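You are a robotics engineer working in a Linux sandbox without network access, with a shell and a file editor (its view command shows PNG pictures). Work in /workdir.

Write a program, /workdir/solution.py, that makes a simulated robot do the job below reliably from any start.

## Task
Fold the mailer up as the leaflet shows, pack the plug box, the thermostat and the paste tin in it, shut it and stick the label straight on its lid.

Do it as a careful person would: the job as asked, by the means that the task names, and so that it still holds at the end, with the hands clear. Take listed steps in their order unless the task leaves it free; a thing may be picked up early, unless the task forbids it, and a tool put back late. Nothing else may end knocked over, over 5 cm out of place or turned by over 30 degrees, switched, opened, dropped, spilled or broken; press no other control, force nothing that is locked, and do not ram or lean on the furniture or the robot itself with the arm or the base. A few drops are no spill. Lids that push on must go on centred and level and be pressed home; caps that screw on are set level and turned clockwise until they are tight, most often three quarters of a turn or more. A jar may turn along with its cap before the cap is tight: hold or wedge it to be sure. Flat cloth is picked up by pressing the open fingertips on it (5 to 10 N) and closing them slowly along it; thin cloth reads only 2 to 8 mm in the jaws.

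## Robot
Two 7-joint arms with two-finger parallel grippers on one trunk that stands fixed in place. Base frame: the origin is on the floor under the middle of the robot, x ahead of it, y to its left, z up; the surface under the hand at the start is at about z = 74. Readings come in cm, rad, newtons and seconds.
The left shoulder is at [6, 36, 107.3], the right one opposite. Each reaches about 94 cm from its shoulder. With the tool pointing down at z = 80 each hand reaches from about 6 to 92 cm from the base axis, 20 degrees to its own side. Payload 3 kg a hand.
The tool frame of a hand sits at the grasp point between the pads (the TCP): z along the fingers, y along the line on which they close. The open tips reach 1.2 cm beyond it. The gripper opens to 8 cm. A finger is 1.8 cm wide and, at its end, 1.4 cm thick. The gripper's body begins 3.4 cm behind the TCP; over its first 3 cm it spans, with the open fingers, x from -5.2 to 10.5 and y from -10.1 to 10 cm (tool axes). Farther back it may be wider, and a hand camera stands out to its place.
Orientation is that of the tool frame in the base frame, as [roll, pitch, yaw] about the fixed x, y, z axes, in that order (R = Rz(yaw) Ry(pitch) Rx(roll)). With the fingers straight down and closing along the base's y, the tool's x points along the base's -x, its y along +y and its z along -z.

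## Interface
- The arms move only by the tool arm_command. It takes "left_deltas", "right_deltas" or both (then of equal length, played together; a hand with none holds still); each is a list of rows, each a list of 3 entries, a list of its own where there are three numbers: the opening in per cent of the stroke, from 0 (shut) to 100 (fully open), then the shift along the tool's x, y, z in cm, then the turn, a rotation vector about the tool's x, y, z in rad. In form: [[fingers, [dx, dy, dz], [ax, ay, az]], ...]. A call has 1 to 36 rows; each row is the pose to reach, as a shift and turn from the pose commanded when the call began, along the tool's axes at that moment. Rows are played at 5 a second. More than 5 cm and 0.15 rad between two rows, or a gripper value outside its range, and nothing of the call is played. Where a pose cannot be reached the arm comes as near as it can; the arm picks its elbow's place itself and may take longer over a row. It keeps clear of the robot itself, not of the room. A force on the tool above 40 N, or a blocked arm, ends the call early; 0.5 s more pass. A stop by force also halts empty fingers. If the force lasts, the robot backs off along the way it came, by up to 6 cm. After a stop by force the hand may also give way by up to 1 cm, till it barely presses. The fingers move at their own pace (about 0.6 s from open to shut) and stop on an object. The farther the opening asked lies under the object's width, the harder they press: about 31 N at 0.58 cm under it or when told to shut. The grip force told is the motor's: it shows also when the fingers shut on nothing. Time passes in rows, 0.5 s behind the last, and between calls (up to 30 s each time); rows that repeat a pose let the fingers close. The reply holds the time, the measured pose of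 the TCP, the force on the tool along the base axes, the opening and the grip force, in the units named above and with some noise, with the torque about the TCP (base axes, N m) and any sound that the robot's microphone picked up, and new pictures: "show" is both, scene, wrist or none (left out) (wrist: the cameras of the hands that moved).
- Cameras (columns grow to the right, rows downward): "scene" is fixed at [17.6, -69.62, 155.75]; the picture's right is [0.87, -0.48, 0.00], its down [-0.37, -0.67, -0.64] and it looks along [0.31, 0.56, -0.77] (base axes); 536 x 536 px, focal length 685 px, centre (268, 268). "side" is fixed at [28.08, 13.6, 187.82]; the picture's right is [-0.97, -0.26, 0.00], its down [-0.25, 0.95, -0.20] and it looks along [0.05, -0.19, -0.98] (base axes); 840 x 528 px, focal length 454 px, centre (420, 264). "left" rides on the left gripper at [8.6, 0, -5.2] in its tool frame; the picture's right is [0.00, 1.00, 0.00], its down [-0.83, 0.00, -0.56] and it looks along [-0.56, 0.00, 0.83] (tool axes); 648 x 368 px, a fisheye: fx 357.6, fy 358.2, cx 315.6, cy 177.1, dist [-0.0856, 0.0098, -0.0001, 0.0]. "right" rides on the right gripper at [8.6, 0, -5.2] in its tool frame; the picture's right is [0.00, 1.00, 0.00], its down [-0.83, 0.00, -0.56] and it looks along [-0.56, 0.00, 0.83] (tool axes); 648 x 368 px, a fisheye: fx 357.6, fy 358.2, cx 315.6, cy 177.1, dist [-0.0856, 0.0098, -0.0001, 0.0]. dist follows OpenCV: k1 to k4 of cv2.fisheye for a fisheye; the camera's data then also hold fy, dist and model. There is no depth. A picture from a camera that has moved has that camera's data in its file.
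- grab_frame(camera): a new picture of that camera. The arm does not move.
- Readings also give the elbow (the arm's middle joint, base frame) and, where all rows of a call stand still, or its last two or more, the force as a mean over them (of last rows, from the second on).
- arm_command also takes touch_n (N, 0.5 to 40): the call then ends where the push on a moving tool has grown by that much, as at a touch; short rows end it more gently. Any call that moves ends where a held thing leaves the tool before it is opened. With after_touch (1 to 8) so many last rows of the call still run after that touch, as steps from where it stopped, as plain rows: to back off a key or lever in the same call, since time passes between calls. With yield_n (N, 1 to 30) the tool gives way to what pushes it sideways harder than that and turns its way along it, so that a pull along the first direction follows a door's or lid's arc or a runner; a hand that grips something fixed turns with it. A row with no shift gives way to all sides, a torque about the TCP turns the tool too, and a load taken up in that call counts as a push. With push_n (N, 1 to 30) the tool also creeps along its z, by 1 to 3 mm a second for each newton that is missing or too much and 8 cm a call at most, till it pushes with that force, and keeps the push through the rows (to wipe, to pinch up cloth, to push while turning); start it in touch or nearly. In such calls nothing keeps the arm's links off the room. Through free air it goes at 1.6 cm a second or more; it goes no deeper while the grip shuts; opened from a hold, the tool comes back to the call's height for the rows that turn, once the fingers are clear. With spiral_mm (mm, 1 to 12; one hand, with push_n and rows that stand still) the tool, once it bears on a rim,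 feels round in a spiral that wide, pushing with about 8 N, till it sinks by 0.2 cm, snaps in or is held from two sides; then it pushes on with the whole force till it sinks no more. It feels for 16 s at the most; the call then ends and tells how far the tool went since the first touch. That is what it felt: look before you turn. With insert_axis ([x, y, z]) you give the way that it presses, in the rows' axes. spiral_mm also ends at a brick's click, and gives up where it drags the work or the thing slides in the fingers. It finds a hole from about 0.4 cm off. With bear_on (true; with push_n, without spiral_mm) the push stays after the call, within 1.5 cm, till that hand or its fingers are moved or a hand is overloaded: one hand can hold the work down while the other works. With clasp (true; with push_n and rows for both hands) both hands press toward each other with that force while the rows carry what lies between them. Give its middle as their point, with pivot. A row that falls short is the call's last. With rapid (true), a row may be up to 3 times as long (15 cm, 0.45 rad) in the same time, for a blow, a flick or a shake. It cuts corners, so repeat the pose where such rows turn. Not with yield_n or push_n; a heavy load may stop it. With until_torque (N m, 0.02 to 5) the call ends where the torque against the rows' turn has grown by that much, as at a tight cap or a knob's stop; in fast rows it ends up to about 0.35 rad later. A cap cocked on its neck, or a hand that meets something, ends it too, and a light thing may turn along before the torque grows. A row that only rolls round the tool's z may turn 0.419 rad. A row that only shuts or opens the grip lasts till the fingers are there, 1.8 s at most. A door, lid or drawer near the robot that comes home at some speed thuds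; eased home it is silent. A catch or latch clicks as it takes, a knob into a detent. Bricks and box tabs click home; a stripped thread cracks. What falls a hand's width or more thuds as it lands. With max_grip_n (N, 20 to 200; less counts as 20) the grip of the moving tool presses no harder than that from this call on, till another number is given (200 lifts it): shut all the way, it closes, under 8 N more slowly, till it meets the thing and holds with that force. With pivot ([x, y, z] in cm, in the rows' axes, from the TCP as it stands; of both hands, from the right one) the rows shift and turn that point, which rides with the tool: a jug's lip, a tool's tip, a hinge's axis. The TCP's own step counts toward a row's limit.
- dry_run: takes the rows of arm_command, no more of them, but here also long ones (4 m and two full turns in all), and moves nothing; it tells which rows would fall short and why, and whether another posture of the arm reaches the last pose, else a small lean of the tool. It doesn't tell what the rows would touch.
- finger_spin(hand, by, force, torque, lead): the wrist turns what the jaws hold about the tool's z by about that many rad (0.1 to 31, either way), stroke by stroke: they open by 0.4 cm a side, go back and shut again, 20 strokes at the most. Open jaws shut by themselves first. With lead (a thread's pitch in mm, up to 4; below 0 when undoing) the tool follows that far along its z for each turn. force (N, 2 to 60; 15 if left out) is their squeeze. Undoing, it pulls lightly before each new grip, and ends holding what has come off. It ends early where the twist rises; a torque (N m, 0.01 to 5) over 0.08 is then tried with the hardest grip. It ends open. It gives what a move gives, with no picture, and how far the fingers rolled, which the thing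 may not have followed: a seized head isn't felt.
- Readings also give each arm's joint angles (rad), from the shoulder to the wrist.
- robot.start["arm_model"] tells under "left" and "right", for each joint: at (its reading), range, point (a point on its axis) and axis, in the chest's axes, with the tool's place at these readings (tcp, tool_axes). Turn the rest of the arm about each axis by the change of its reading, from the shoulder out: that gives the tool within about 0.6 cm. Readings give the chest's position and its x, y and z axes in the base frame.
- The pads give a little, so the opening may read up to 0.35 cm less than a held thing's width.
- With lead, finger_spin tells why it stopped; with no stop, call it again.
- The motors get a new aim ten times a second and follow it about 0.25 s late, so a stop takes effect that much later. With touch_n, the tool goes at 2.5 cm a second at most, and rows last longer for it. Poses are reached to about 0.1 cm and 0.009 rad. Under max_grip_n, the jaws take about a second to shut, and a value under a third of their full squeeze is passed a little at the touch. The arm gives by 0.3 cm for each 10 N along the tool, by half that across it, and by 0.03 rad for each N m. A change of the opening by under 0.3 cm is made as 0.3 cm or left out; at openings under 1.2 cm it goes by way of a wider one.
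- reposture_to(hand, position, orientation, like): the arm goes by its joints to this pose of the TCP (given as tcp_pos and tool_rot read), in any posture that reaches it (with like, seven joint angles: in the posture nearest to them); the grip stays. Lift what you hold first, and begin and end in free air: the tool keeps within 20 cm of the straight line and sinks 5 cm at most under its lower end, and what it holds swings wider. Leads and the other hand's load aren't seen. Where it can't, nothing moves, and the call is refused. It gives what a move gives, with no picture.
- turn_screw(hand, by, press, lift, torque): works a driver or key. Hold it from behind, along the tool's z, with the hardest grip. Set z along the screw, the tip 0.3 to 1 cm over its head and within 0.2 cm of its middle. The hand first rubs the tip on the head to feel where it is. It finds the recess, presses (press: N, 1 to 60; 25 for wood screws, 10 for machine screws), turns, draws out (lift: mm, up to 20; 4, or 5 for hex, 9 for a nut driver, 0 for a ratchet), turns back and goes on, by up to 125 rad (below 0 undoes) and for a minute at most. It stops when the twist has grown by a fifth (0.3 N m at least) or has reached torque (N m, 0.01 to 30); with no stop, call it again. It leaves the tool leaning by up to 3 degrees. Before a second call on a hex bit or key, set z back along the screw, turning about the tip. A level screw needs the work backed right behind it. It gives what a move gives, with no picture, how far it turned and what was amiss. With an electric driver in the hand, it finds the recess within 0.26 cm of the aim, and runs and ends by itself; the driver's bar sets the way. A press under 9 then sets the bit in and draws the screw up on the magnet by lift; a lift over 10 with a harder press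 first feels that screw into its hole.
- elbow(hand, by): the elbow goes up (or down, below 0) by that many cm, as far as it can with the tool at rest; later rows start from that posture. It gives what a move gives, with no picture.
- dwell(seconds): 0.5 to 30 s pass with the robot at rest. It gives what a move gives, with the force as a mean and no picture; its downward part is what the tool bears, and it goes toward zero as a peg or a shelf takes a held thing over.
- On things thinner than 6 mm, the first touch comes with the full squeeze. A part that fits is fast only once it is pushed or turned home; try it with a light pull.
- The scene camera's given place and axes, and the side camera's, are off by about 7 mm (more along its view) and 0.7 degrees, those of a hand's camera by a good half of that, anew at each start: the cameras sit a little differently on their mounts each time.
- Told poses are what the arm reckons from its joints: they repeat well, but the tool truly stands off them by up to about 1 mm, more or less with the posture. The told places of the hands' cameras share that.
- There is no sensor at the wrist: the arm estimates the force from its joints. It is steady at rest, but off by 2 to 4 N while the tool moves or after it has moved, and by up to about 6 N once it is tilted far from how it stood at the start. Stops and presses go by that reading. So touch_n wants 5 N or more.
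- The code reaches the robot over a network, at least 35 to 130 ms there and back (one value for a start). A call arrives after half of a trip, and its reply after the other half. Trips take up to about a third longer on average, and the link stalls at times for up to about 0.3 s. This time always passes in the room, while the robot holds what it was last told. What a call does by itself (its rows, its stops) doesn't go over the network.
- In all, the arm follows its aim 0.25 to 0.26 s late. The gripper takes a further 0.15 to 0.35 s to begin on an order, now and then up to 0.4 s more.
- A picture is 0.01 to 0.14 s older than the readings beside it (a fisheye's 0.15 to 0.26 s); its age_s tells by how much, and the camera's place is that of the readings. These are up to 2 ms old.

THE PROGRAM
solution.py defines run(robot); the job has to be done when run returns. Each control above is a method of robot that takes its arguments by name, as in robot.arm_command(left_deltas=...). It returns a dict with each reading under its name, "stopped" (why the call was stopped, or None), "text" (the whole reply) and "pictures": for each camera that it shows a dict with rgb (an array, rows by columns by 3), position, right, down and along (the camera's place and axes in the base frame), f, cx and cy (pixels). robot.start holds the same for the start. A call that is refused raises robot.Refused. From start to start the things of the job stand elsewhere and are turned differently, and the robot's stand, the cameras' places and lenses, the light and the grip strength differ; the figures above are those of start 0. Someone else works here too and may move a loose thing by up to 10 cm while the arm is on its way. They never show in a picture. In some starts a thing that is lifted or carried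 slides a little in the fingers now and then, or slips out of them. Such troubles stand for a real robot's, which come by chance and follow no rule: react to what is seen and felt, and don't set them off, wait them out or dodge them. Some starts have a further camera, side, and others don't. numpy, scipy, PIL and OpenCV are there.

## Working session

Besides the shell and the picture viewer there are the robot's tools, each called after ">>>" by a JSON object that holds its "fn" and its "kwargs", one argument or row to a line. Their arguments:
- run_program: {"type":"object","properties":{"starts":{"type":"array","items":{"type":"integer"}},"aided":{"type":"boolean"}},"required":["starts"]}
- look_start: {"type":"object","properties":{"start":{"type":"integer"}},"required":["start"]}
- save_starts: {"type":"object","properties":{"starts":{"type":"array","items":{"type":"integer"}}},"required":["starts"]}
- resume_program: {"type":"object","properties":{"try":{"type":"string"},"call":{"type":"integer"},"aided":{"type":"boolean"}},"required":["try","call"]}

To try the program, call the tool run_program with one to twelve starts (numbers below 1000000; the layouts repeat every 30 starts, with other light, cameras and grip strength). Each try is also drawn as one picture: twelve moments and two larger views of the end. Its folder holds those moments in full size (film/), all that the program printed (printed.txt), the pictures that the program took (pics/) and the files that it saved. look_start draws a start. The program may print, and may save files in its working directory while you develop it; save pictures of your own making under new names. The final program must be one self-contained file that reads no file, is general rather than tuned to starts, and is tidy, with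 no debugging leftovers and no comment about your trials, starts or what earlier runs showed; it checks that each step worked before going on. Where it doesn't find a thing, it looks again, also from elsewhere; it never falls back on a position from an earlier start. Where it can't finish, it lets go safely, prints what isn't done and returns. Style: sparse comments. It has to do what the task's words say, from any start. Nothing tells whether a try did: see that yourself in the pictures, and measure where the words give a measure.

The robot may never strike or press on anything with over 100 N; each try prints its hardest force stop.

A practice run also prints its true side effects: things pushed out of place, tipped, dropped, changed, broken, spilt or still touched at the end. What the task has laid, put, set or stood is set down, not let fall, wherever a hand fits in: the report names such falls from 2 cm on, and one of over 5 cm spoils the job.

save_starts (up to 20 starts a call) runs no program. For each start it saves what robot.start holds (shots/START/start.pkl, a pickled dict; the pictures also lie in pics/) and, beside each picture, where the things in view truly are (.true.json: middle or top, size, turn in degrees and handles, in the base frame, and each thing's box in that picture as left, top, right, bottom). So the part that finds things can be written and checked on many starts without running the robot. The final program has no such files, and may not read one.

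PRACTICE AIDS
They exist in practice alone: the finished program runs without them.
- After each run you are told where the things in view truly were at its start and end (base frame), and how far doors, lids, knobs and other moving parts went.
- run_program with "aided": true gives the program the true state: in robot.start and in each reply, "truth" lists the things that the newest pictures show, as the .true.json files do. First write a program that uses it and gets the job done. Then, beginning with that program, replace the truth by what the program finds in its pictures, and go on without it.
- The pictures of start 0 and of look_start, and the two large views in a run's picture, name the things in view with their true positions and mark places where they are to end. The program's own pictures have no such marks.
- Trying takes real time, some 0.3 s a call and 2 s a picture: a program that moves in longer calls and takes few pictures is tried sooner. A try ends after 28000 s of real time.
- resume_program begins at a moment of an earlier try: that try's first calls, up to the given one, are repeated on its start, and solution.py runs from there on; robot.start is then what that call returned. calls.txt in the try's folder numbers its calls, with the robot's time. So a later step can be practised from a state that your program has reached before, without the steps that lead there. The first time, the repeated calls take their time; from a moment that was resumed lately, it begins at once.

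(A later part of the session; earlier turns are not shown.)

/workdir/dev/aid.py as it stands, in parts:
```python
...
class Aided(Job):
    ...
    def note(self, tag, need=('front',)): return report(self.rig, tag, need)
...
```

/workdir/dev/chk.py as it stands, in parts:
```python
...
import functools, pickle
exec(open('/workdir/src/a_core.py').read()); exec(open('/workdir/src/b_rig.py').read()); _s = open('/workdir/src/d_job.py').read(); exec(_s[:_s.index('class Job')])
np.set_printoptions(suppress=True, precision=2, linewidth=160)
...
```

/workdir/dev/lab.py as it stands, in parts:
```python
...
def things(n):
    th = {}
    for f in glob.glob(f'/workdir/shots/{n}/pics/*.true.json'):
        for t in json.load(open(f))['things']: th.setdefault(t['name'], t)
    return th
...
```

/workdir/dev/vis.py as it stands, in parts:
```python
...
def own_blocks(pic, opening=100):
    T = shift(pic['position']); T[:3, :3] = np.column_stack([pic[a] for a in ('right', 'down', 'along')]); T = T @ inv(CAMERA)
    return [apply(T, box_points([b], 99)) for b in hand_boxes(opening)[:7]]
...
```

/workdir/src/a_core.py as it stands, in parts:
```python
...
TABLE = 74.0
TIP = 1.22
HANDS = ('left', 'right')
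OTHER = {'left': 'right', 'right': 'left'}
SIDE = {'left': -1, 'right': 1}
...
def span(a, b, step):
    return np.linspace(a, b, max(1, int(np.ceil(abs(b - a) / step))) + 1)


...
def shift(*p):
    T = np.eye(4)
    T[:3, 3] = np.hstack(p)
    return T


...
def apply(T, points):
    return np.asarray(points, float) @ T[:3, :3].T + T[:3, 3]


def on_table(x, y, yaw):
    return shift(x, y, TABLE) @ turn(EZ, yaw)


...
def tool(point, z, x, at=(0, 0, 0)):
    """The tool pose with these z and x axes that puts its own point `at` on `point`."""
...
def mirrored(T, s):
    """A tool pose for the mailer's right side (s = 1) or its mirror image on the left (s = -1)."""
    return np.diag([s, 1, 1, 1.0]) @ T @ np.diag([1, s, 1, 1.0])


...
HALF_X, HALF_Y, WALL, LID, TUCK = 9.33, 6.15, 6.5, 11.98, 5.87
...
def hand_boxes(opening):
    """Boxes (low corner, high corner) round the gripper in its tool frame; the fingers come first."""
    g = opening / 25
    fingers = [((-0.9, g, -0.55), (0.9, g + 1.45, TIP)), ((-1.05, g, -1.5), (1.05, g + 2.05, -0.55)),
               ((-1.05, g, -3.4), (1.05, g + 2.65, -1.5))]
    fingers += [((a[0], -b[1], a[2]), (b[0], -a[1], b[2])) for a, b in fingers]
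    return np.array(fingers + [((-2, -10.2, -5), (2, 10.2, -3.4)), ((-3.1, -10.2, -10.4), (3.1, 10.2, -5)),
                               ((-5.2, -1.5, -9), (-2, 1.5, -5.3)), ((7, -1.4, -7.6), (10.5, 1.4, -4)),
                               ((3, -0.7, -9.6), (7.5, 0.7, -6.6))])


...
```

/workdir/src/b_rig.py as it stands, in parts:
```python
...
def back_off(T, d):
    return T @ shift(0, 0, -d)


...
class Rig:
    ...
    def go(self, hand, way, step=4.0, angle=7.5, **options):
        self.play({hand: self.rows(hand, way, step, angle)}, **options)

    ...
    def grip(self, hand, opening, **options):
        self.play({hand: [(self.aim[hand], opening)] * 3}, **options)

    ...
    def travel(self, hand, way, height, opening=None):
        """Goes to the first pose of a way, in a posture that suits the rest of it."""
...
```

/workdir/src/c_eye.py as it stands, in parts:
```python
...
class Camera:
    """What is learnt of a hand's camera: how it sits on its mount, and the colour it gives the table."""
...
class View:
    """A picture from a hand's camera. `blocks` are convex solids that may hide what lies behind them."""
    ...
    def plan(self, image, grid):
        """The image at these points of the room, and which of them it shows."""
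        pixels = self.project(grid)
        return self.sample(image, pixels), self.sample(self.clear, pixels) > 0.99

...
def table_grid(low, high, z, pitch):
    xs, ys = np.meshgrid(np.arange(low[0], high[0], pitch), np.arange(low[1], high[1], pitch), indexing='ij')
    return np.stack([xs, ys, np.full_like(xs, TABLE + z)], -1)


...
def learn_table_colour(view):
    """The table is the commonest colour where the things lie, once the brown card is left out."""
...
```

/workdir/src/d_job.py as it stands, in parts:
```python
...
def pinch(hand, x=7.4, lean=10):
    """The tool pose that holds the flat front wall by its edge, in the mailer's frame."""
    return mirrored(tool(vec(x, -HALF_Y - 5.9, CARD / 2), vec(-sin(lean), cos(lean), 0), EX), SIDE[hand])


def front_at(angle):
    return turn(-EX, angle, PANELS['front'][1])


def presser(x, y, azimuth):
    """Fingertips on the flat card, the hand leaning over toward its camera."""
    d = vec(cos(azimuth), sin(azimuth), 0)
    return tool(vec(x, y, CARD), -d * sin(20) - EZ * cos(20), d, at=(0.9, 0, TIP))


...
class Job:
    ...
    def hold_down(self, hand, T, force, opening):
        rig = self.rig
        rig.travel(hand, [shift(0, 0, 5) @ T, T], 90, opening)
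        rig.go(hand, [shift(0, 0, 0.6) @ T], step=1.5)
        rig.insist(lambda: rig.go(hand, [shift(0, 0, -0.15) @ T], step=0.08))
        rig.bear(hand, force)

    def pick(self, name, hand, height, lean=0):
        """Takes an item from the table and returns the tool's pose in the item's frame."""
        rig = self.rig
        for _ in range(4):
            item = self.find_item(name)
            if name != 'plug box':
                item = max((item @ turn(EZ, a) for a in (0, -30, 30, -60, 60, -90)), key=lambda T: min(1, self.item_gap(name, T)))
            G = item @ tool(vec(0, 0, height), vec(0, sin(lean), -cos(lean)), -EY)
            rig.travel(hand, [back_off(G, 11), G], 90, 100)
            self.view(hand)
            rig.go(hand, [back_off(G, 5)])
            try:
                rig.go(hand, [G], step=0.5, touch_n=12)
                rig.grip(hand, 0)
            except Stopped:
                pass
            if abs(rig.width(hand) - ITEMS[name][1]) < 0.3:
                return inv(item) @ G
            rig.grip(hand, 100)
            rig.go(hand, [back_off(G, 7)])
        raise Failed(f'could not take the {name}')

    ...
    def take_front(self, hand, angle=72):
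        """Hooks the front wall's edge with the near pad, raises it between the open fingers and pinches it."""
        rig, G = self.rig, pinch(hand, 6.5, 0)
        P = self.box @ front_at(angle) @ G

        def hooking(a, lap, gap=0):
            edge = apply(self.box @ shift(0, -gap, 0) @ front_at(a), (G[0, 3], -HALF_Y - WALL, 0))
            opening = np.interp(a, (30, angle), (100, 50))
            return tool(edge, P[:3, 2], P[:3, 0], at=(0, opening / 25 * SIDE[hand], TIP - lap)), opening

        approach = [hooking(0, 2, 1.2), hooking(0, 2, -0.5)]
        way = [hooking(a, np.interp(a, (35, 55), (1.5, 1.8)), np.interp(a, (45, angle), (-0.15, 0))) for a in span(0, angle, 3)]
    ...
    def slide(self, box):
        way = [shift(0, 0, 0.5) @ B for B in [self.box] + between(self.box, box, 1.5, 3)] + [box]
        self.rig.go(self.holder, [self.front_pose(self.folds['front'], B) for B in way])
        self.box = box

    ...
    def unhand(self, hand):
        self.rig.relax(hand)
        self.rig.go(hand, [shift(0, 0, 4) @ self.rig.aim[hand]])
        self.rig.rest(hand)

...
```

>>> {"fn": "resume_program", "kwargs": {
  "try": "093_start17",
  "call": 126,
  "aided": true
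}}

```text
start 17: the program ran to its end; ended at 249 s after 11 calls; force stops 0; side effects: order box is still touched; picture: runs/094_start17/film.png
truly, at the start (base frame, cm): mailer middle [65.0, 17.1, 74.1], turned 114.0 degrees; plug box middle [40.6, 37.4, 74.9], turned 97.0 degrees; mailer inside top [64.6, 16.9, 74.3], turned 114.0 degrees; thermostat middle [53.7, 47.5, 76.2], turned -62.0 degrees; paste tin middle [72.3, 50.7, 75.2], turned 118.0 degrees; label middle [53.8, -18.9, 81.5], turned -99.0 degrees; mailer right inner wall middle [56.8, 35.1, 74.1], turned to 0.0 degrees (shut 90.0, open 0.0); mailer right wall top middle [58.3, 31.8, 74.1], turned to 0.0 degrees (shut 90.0, open 0.0); mailer right outer wall middle [59.8, 28.6, 74.1], turned to 0.0 degrees (shut 90.0, open 0.0); mailer right back ear middle [51.7, 24.0, 74.1], turned to 0.0 degrees (shut 90.0, open 0.0); mailer left back ear middle [61.4, 2.6, 74.1], turned to 0.0 degrees (shut 90.0, open 0.0); mailer left lid wing middle [52.3, -0.3, 74.1], turned to 0.0 degrees (shut 90.0, open 0.0); label feeder middle [56.4, -19.3, 77.7], turned -99.0 degrees; mailer right lid wing middle [43.6, 19.0, 74.1], turned to 0.0 degrees (shut 90.0, open 0.0); mailer right front ear middle [68.6, 31.6, 74.1], turned to -0.0 degrees (shut 90.0, open 0.0); mailer left outer wall middle [70.2, 5.6, 74.1], turned to 0.0 degrees (shut 90.0, open 0.0)
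truly, at the end (base frame, cm): mailer middle [44.0, 28.3, 74.1], turned -98.0 degrees; plug box middle [61.9, 64.7, 74.9], turned -180.0 degrees; mailer inside top [44.4, 28.3, 74.3], turned -98.0 degrees; thermostat middle [71.9, 64.8, 76.2], turned -62.0 degrees; paste tin middle [72.3, 50.7, 75.2], turned 118.0 degrees; label middle [53.8, -18.9, 81.5], turned -99.0 degrees; mailer right front ear middle [33.2, 18.0, 74.2], turned to 0.2 degrees (shut 90.0, open 0.0); mailer front wall middle [34.7, 29.6, 74.2], turned to 0.1 degrees (shut 90.0, open 0.0); mailer back wall middle [53.3, 27.0, 74.1], turned to 0.0 degrees (shut 90.0, open 0.0); mailer right outer wall middle [42.2, 15.9, 74.1], turned to 0.0 degrees (shut 90.0, open 0.0); mailer left outer wall middle [45.7, 40.8, 74.1], turned to 0.0 degrees (shut 90.0, open 0.0); mailer left back ear middle [54.8, 38.7, 74.2], turned to 0.3 degrees (shut 90.0, open 0.0); mailer right wall top middle [41.7, 12.3, 74.2], turned to 0.2 degrees (shut 90.0, open 0.0); mailer left wall top middle [46.2, 44.4, 74.2], turned to 0.2 degrees (shut 90.0, open 0.0); mailer right back ear middle [51.5, 15.4, 74.2], turned to 0.3 degrees (shut 90.0, open 0.0); mailer right inner wall middle [41.2, 8.8, 74.2], turned to 0.1 degrees (shut 90.0, open 0.0)
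truly, parts that move: mailer right inner wall turns from 90 (shut) to 0 (open) degrees: 0 at the start, 0 to 0.1 on the way, 0.1 at the end; mailer right wall top turns from 90 (shut) to 0 (open) degrees: 0 at the start, 0 to 0.2 on the way, 0.2 at the end; mailer right outer wall turns from 90 (shut) to 0 (open) degrees: 0 at the start, 0 to 0 on the way, 0 at the end; mailer right back ear turns from 90 (shut) to 0 (open) degrees: 0 at the start, 0 to 0.3 on the way, 0.3 at the end; mailer left back ear turns from 90 (shut) to 0 (open) degrees: 0 at the start, 0 to 0.3 on the way, 0.3 at the end; mailer left lid wing turns from 90 (shut) to 0 (open) degrees: 0 at the start, 0 to 0 on the way, 0 at the end; mailer right lid wing turns from 90 (shut) to 0 (open) degrees: 0 at the start, 0 to 0.1 on the way, 0.1 at the end; mailer right front ear turns from 90 (shut) to 0 (open) degrees: -0 at the start, -0 to 0.2 on the way, 0.2 at the end
start: box [43.9 28.3] -98.0 z-0.05 t0 | | l [-1.74  2.59  1.75] F[ 2 -8 26] w0.00 | r [ 6.63 -8.08  0.53] F[-1  0 -1] w7.99
pad at edge height [  6.65 -12.13   0.03] tip [  6.64 -11.51  -1.87] [ 6.6  -3.9   0.61]
-1 [  6.76 -13.15  -0.04] [ 1.   0.3 -1. ] 7.99
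-0.6 [  6.69 -12.76   0.  ] [-0.3 -0.7 -1.4] 7.99
-0.4 [  6.7  -12.57   0.01] [ 0.7 -0.5 -1.6] 7.99
-0.2 [  6.66 -12.36   0.01] [-0.1 -0.8 -1.3] 7.99
0 [  6.71 -12.19   0.06] [ 0.  -0.1 -1. ] 7.99
0.1 [  6.65 -12.03  -0.03] [ 0.5 -0.7 -1.2] 7.99
0.2 [  6.68 -11.98   0.01] [ 0.6 -1.  -0.9] 7.99
0.3 [  6.71 -11.9    0.02] [ 0.1 -0.4 -1.5] 7.99
0.4 [  6.68 -11.72  -0.03] [ 1.   0.5 -1.3] 7.99
x: box [44.  28.3] -98.0 z-0.05 t0 |front=0 | r [ 6.67 -7.77  0.47] F[ 1  0 -1] w7.99
```

```bash
cd /workdir && ls runs/094_start17/film runs/094_start17/pics | head -30; python - <<'EOF'
from PIL import Image
im=Image.open('/workdir/runs/094_start17/film.png'); print(im.size)
a=im.crop((1000,820,1280,985)).resize((1120,660),Image.LANCZOS); a.save('/tmp/a.png')
b=Image.open('/workdir/start0/pics/000_right.png').crop((100,230,560,368)).resize((1380,414),Image.LANCZOS)
o=Image.new('RGB',(1380,1074)); o.paste(a,(0,0)); o.paste(b,(0,660)); o.save('/tmp/a.png')
EOF
```

```text
runs/094_start17/film:
00_210s.png
01_210s.png
02_222s.png
03_222s.png
04_222s.png
05_235s.png
06_235s.png
07_248s.png
08_248s.png
09_248s.png
10_249s.png
11_249s.png

runs/094_start17/pics:
158_side.json
158_side.png
169_side.json
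169_side.png
(1280, 1000)
```

View /tmp/a.png

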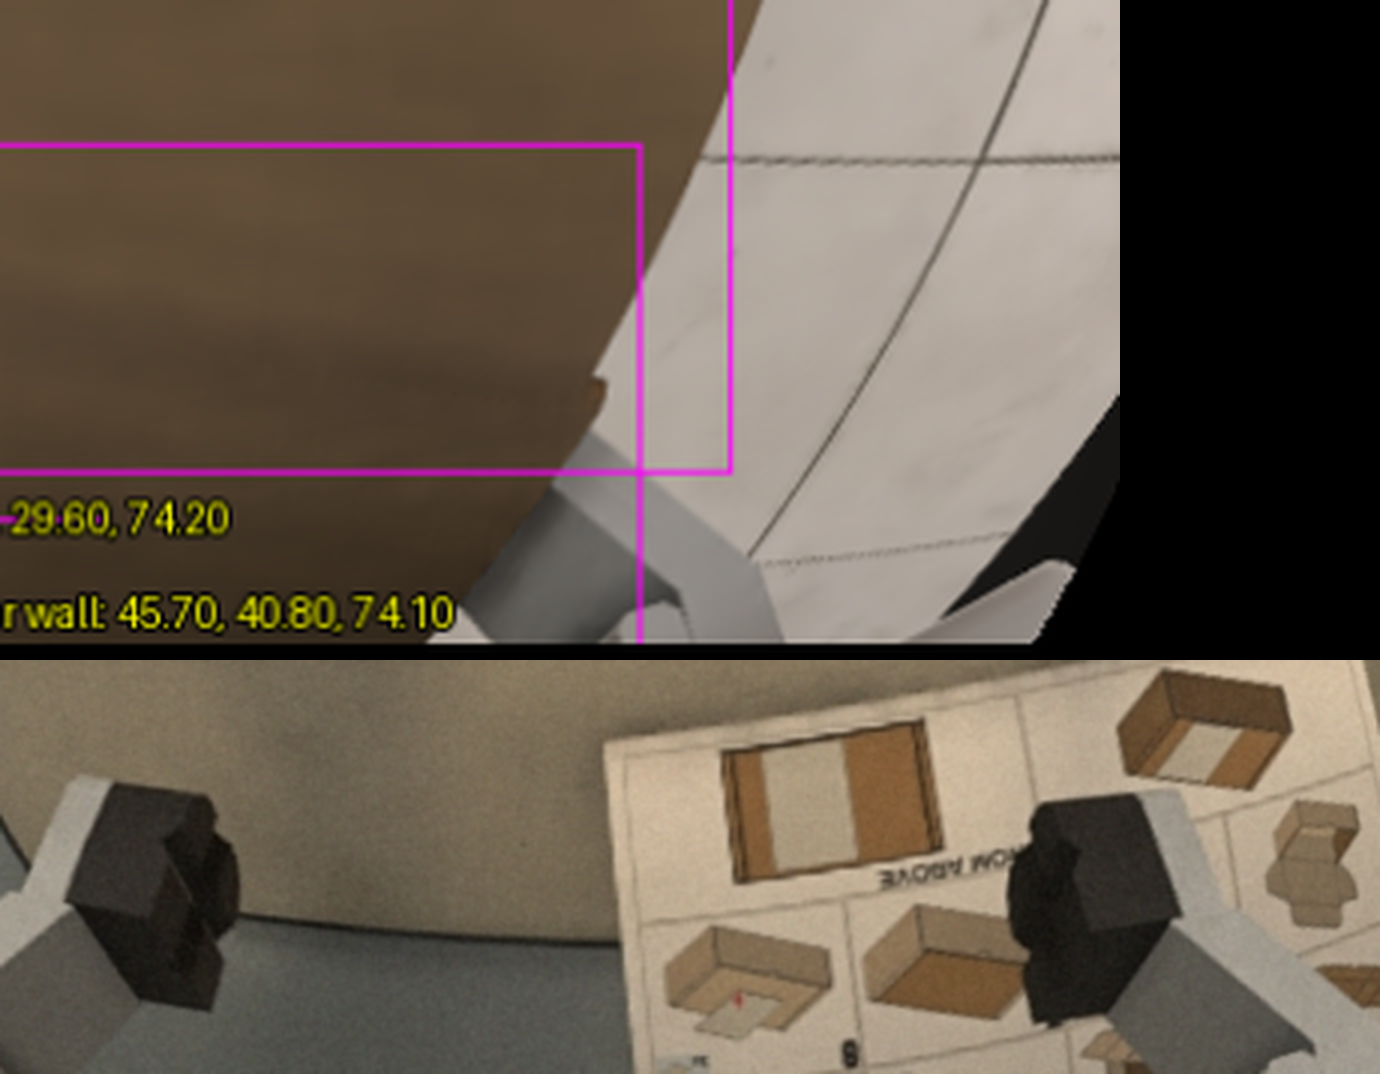

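```bash
cd /workdir; python - <<'EOF'
p='src/d_job.py'; s=open(p).read()
a=s.index("        def hooking(a, lap, gap=0):"); b=s.index("        rig.grip(hand, 0)\n        self.note('pinched')")
s=s[:a]+'''        def hooking(a, lap, under=0):
            point = apply(self.box @ front_at(a), (G[0, 3], -HALF_Y - WALL + lap, -under))
            opening = np.interp(a, (30, angle), (100, 50))
            return tool(point, P[:3, 2], P[:3, 0], at=(0, opening / 25 * SIDE[hand], HEEL)), opening

        way = [hooking(0, -1.2, 0.3), hooking(0, 0.55, 0.3)]
        way += [hooking(a, np.interp(a, (0, 25, 55, angle), (0.55, 0.9, 0.9, 0.2))) for a in span(0, angle, 3)]
        rig.travel(hand, [back_off(way[0][0], 6)] + [T for T, _ in way], 88, 100)
        self.hold_down(OTHER[hand], self.box @ mirrored(presser(2, 3, 60), -SIDE[hand]), 20, 0)
        rig.go(hand, way[:1], step=1)
        rig.go(hand, way[1:10], step=0.3)
        self.note('hooked')
        rig.go(hand, way[9:] + [(P, 8)], step=0.4)
'''+s[b:]
s=s.replace('"""Hooks the front wall\'s edge with the near pad,','"""Hooks the front wall\'s edge with the heel of the near pad,')
open(p,'w').write(s)
p='src/a_core.py'; s=open(p).read()
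s=s.replace("TIP = 1.22\n","TIP, HEEL = 1.22, -0.55\n").replace("((-0.9, g, -0.55), (0.9, g + 1.45, TIP)), ((-1.05, g, -1.5), (1.05, g + 2.05, -0.55)),","((-0.9, g, HEEL), (0.9, g + 1.45, TIP)), ((-1.05, g, -1.5), (1.05, g + 2.05, HEEL)),")
open(p,'w').write(s)
EOF
cat > dev/p3.py <<'EOF'

def run(robot):
    J = Aided(robot); rig = J.rig
    J.box = on_table(43.89, 28.21, -97.71); J.near = 34.9
    J.take_front('right')
    J.unhand('left')
    J.slide(on_table(50, 24, -90)); J.note('slid')
EOF
./mk p3
```

```text
(no output)
```

>>> {"fn": "resume_program", "kwargs": {
  "try": "091_start17",
  "call": 118,
  "aided": true
}}

```text
start 17: the program ran to its end; ended at 252 s after 18 calls; force stops 0; side effects: order box front is still touched; picture: runs/095_start17/film.png
truly, at the start (base frame, cm): mailer middle [65.0, 17.1, 74.1], turned 114.0 degrees; plug box middle [40.6, 37.4, 74.9], turned 97.0 degrees; mailer inside top [64.6, 16.9, 74.3], turned 114.0 degrees; thermostat middle [53.7, 47.5, 76.2], turned -62.0 degrees; paste tin middle [72.3, 50.7, 75.2], turned 118.0 degrees; label middle [53.8, -18.9, 81.5], turned -99.0 degrees; mailer right inner wall middle [56.8, 35.1, 74.1], turned to 0.0 degrees (shut 90.0, open 0.0); mailer right wall top middle [58.3, 31.8, 74.1], turned to 0.0 degrees (shut 90.0, open 0.0); mailer right outer wall middle [59.8, 28.6, 74.1], turned to 0.0 degrees (shut 90.0, open 0.0); mailer right back ear middle [51.7, 24.0, 74.1], turned to 0.0 degrees (shut 90.0, open 0.0); mailer left back ear middle [61.4, 2.6, 74.1], turned to 0.0 degrees (shut 90.0, open 0.0); mailer left lid wing middle [52.3, -0.3, 74.1], turned to 0.0 degrees (shut 90.0, open 0.0); label feeder middle [56.4, -19.3, 77.7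], turned -99.0 degrees; mailer right lid wing middle [43.6, 19.0, 74.1], turned to 0.0 degrees (shut 90.0, open 0.0); mailer right front ear middle [68.6, 31.6, 74.1], turned to -0.0 degrees (shut 90.0, open 0.0); mailer left outer wall middle [70.2, 5.6, 74.1], turned to 0.0 degrees (shut 90.0, open 0.0)
truly, at the end (base frame, cm): mailer middle [50.0, 24.0, 74.4], turned -90.0 degrees; plug box middle [61.9, 64.7, 74.9], turned -180.0 degrees; mailer inside top [50.4, 24.0, 74.6], turned -90.0 degrees; thermostat middle [71.9, 64.8, 76.2], turned -62.0 degrees; paste tin middle [72.3, 50.7, 75.2], turned 118.0 degrees; label middle [53.8, -18.9, 81.5], turned -99.0 degrees; mailer right front ear middle [42.8, 12.2, 77.7], turned to 0.2 degrees (shut 90.0, open 0.0); mailer front wall middle [42.7, 24.0, 77.8], turned to 68.0 degrees (shut 90.0, open 0.0); mailer right outer wall middle [50.0, 11.4, 74.5], turned to 0.3 degrees (shut 90.0, open 0.0); mailer right wall top middle [50.0, 7.8, 74.5], turned to 0.2 degrees (shut 90.0, open 0.0); mailer right inner wall middle [50.0, 4.3, 74.5], turned to 0.1 degrees (shut 90.0, open 0.0); mailer left front ear middle [42.8, 35.7, 77.7], turned to 0.3 degrees (shut 90.0, open 0.0); mailer right back ear middle [59.2, 12.3, 74.2], turned to 0.3 degrees (shut 90.0, open 0.0); mailer back wall middle [59.4, 24.0, 74.2], turned to 2.5 degrees (shut 90.0, open 0.0); mailer left outer wall middle [49.9, 36.6, 74.5], turned to 0.4 degrees (shut 90.0, open 0.0); mailer left wall top middle [49.9, 40.2, 74.5], turned to 0.2 degrees (shut 90.0, open 0.0)
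truly, parts that move: mailer right inner wall turns from 90 (shut) to 0 (open) degrees: 0 at the start, 0 to 0.1 on the way, 0.1 at the end; mailer right wall top turns from 90 (shut) to 0 (open) degrees: 0 at the start, 0 to 0.2 on the way, 0.2 at the end; mailer right outer wall turns from 90 (shut) to 0 (open) degrees: 0 at the start, 0 to 0.3 on the way, 0.3 at the end; mailer right back ear turns from 90 (shut) to 0 (open) degrees: 0 at the start, 0 to 0.3 on the way, 0.3 at the end; mailer left back ear turns from 90 (shut) to 0 (open) degrees: 0 at the start, 0 to 0.3 on the way, 0.3 at the end; mailer left lid wing turns from 90 (shut) to 0 (open) degrees: 0 at the start, 0 to 0 on the way, 0 at the end; mailer right lid wing turns from 90 (shut) to 0 (open) degrees: 0 at the start, 0 to 0.1 on the way, 0.1 at the end; mailer right front ear turns from 90 (shut) to 0 (open) degrees: -0 at the start, -0 to 0.2 on the way, 0.2 at the end
hooked: box [44.1 28.3] -97.5 z0.05 t0 |front=18 | l [-1.75  2.57  1.77] F[ 1 -3 21] w0.00 | r [ 6.66 -7.8   2.65] F[ 1 -4 -5] w7.99
pinched: box [44.2 28.2] -96.9 z0.25 t2 |front=66 back=2 | l [-1.81  2.6   1.88] F[ 0 -1 21] w0.00 | r [ 6.42 -8.14  5.66] F[-3  5 -2] w0.29
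slid: box [50. 24.] -90.0 z0.25 t3 |front=68 | r [ 6.55 -7.94  5.82] F[1 1 0] w0.26
```

```bash
cd /workdir && python - <<'EOF'
p='src/d_job.py'; s=open(p).read()
s=s.replace("rig, G = self.rig, pinch(hand, 6.5, 0)\n","rig, G = self.rig, pinch(hand, 6.5, 0) @ shift(0, 0, 0.9)\n").replace("np.interp(a, (0, 25, 55, angle), (0.55, 0.9, 0.9, 0.2))","np.interp(a, (0, 45, angle), (0.55, 0.65, 0.95))")
open(p,'w').write(s)
EOF
cat dev/vis.py dev/lab.py dev/sheet.py dev/env.sh; for r in 0 5 17 21; do ls runs/091_start$r/pics | grep png | grep -v -E 'side|scene' | tr '\n' ' '; echo; done
```

```text
exec(open('/workdir/dev/lab.py').read())
import time
def picture(f):
    c = json.load(open(f.replace('.png', '.json'))); c['rgb'] = cv2.imread(f)[:, :, ::-1].copy(); return c
def own_blocks(pic, opening=100):
    T = shift(pic['position']); T[:3, :3] = np.column_stack([pic[a] for a in ('right', 'down', 'along')]); T = T @ inv(CAMERA)
    return [apply(T, box_points([b], 99)) for b in hand_boxes(opening)[:7]]
def survey(run):
    cams = {h: Camera() for h in HANDS}; views = []
    for h in HANDS:
        vs = [View(p, cams[h], own_blocks(p)) for p in map(picture, [f for f in sorted(glob.glob(f'{run}/pics/*_{h}.png'))[1:4]])]
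        learn_table_colour(vs[0]); views += vs
    return cams, views
def draw(view, solids, image=None, reach=3):
    im = view.lens['rgb'][:, :, ::-1].copy() if image is None else cv2.cvtColor(np.uint8(255 * image), 8)
    im = (im * (0.5 + 0.5 * view.clear[..., None])).astype(np.uint8)
    i, j, s = view.outline(solids); c = np.vstack(solids)
    for p in view.project(c[i] + s * (c[j] - c[i])): cv2.circle(im, tuple(np.int32(p * 16)), 10, (0, 0, 255), -1, cv2.LINE_AA, 4)
    return im
exec(open('/workdir/dev/gap.py').read())
import pickle
def things(n):
    th = {}
    for f in glob.glob(f'/workdir/shots/{n}/pics/*.true.json'):
        for t in json.load(open(f))['things']: th.setdefault(t['name'], t)
    return th
def start(n): return pickle.load(open(f'/workdir/shots/{n}/start.pkl', 'rb'))
"""python dev/sheet.py RUN out.png n1 n2 ... : contact sheet of a run's pictures"""
import sys, glob, cv2, numpy as np
run = glob.glob('/workdir/runs/%s*' % sys.argv[1])[0]; ims = []
for n in sys.argv[3:]:
    f = glob.glob(run + '/pics/%s_*.png' % n.zfill(3))[0]; im = cv2.imread(f)
    if 'side' in f: im = im[60:428, 150:798]
    elif 'scene' in f: im = cv2.resize(im[120:420, 0:528], (648, 368))
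    cv2.putText(im, f.split('/')[-1][:-4], (5, 18), 0, .6, (0, 255, 255), 2); ims.append(im)
if len(ims) % 2: ims.append(ims[0] * 0)
cv2.imwrite('/workdir/pics/' + sys.argv[2], np.vstack([np.hstack(ims[i:i + 2]) for i in range(0, len(ims), 2)]))
export BOXED='{"front":89,"back":89,"left front ear":90,"right front ear":90,"left back ear":90,"right back ear":90,"left outer":90,"left top":90,"left inner":90,"right outer":90,"right top":90,"right inner":90}'
000_left.png 000_right.png 003_left.png 007_right.png 013_left.png 017_left.png 021_left.png 028_right.png 032_right.png 036_right.png 042_right.png 049_left.png 063_left.png 077_left.png 
000_left.png 000_right.png 003_left.png 007_right.png 013_left.png 017_left.png 021_left.png 028_right.png 032_right.png 036_right.png 043_right.png 049_left.png 062_left.png 
000_left.png 000_right.png 003_left.png 007_right.png 013_left.png 017_left.png 021_left.png 027_right.png 031_right.png 035_right.png 042_right.png 048_left.png 062_left.png 083_left.png 085_right.png 088_left.png 089_right.png 099_left.png 101_right.png 112_left.png 114_right.png 125_left.png 127_right.png 138_left.png 140_right.png 143_left.png 144_right.png 
000_left.png 000_right.png 003_left.png 007_right.png 013_left.png 017_left.png 021_left.png 028_right.png 032_right.png 036_right.png 043_right.png 049_left.png 063_left.png 077_left.png 
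```

```bash
cd /workdir && python dev/sheet.py 091_start0 a.png 3 7 42 49 63 77 && python dev/sheet.py 091_start17 b.png 3 7 42 48 62 17
```

```text
(no output)
```

View /workdir/pics/a.png

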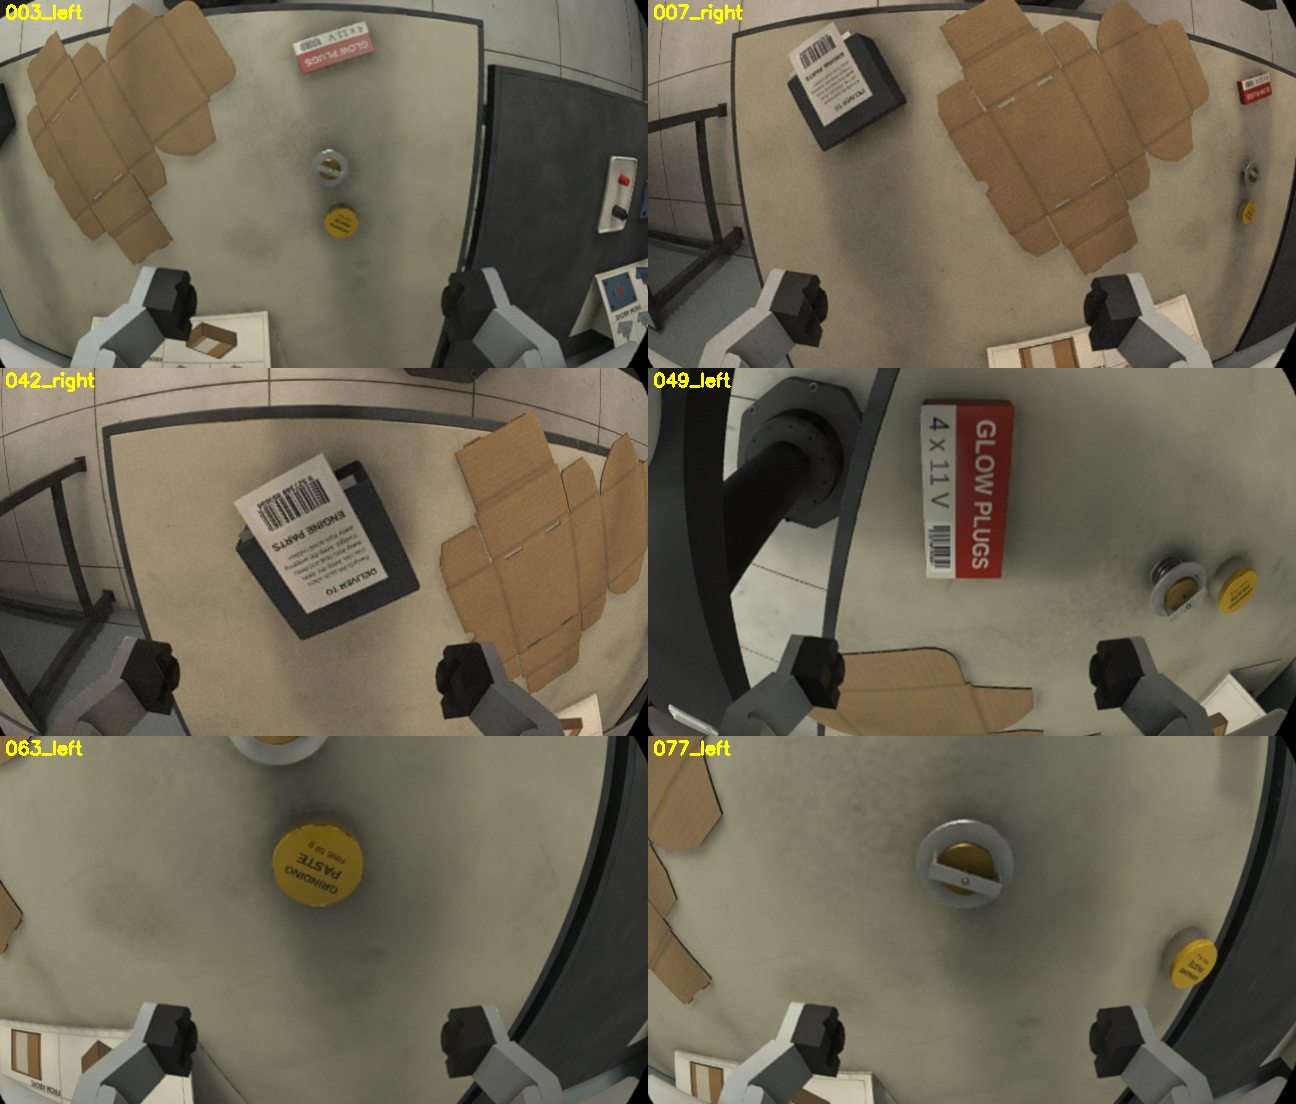

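View /workdir/pics/b.png

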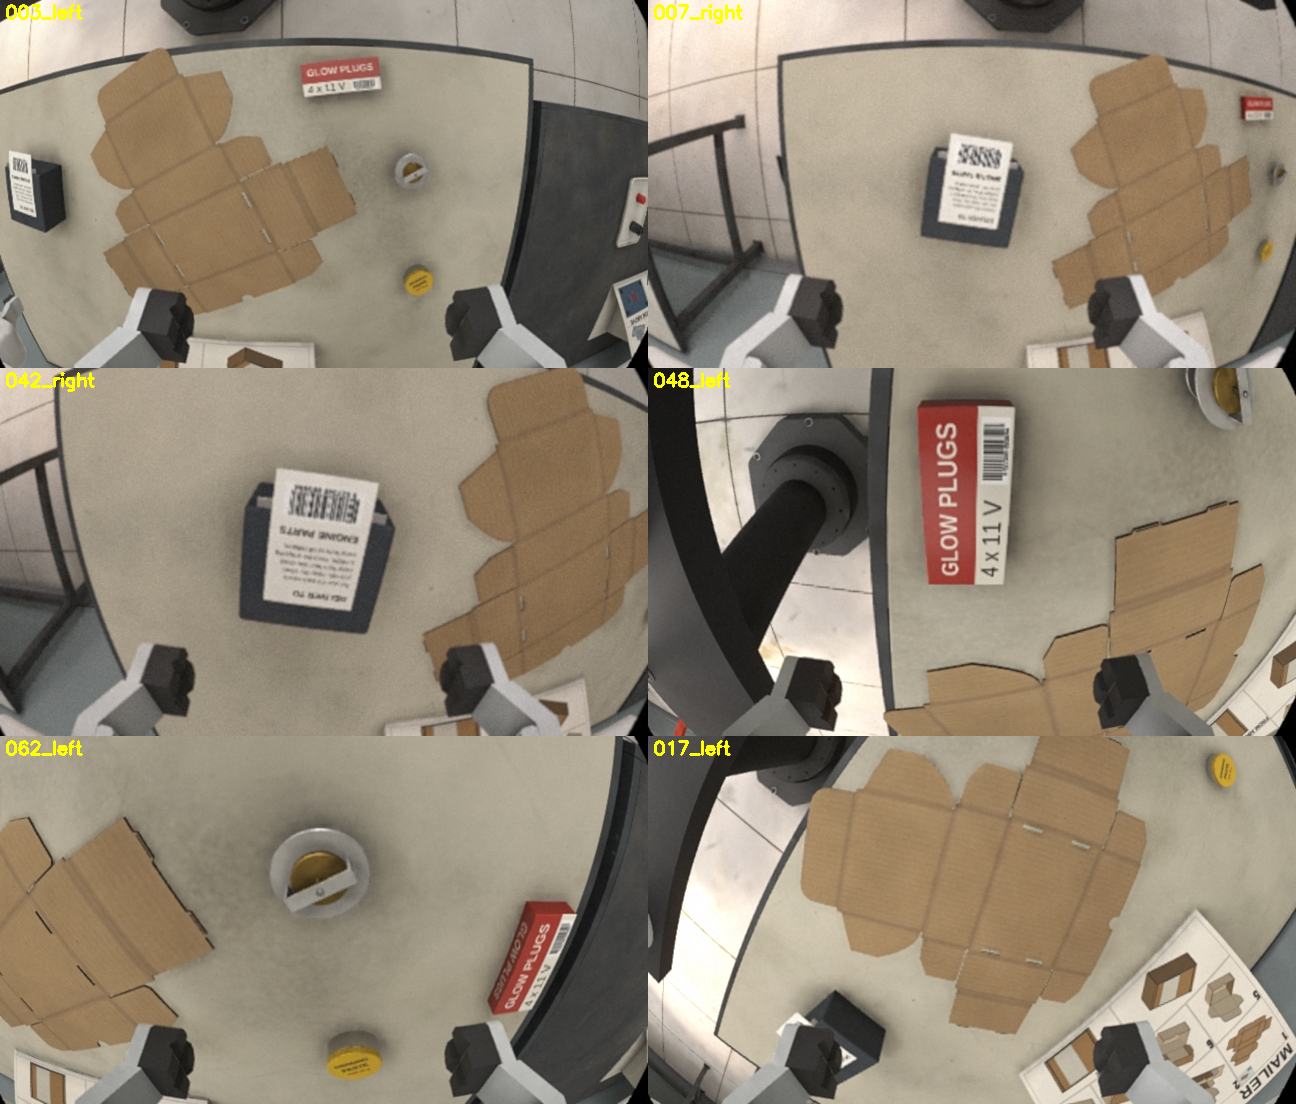

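```bash
cd /workdir && cat dev/gap.py | head -5; cat > dev/col.py <<'EOF'
exec(open('/workdir/dev/vis.py').read())
np.set_printoptions(precision=2, suppress=True, linewidth=200)
def wides(run):
    cams = {h: Camera() for h in HANDS}; W = {}; V = []
    for h in HANDS:
        vs = [View(p, cams[h], own_blocks(p)) for p in map(picture, sorted(glob.glob(f'{run}/pics/*_{h}.png'))[1:])]
        learn_table_colour(vs[0]); W[h] = vs
    return W
if __name__ == '__main__':
  tiles = []
  for run in sorted(glob.glob('/workdir/runs/09[01]_start*')):
    n = int(run.split('start')[1]); th = things(n); W = wides(run); row = []
    for name, h, z in (('plug box', 'left', 1.8), ('paste tin', 'left', 2.5), ('thermostat', 'left', 2.45), ('label', 'right', 7.5)):
        t = th[name]; T = on_table(*t['centre'][:2], t['yaw']); v = W[h][0]
        g = apply(T, table_grid((-8, -8), (8, 8), z - TABLE, 0.125))
        tint, seen = v.plan(v.tint(), g); r, gg, b = cv2.split(tint)
        row += [np.uint8(np.clip(np.exp(tint) * 130, 0, 255))[:, :, ::-1], np.uint8(np.clip(np.dstack([(b - r) * 3, (gg - b) * 0.8, (r - gg) * 1.3]), 0, 1) * 255)]
    tiles.append(np.hstack(row)); print(n, W['left'][0].camera.table, end=';')
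  cv2.imwrite('/workdir/pics/a.png', cv2.resize(np.vstack(tiles), None, fx=0.8, fy=0.8, interpolation=cv2.INTER_AREA))
EOF
python dev/col.py
```

```text
import glob, json, os, numpy as np
for f in sorted(glob.glob('/workdir/src/[a-y]_*.py')): exec(open(f).read())
np.set_printoptions(suppress=True, precision=2, linewidth=200)
BOX = json.loads(open('/workdir/dev/env.sh').read().split("'")[1])
def gaps(tag, Tg, folds, limit=0.6):
0 [4.88 4.84 4.65];13 [5.   4.94 4.82];18 [5.07 5.   4.85];2 [5.24 5.18 5.01];22 [5.   4.96 4.88];3 [5.13 5.1  4.95];5 [4.93 4.89 4.77];6 [5.13 5.03 4.81];0 [4.92 4.88 4.69];17 [5.11 5.07 4.94];21 [4.94 4.86 4.7 ];5 [4.77 4.73 4.61];
```

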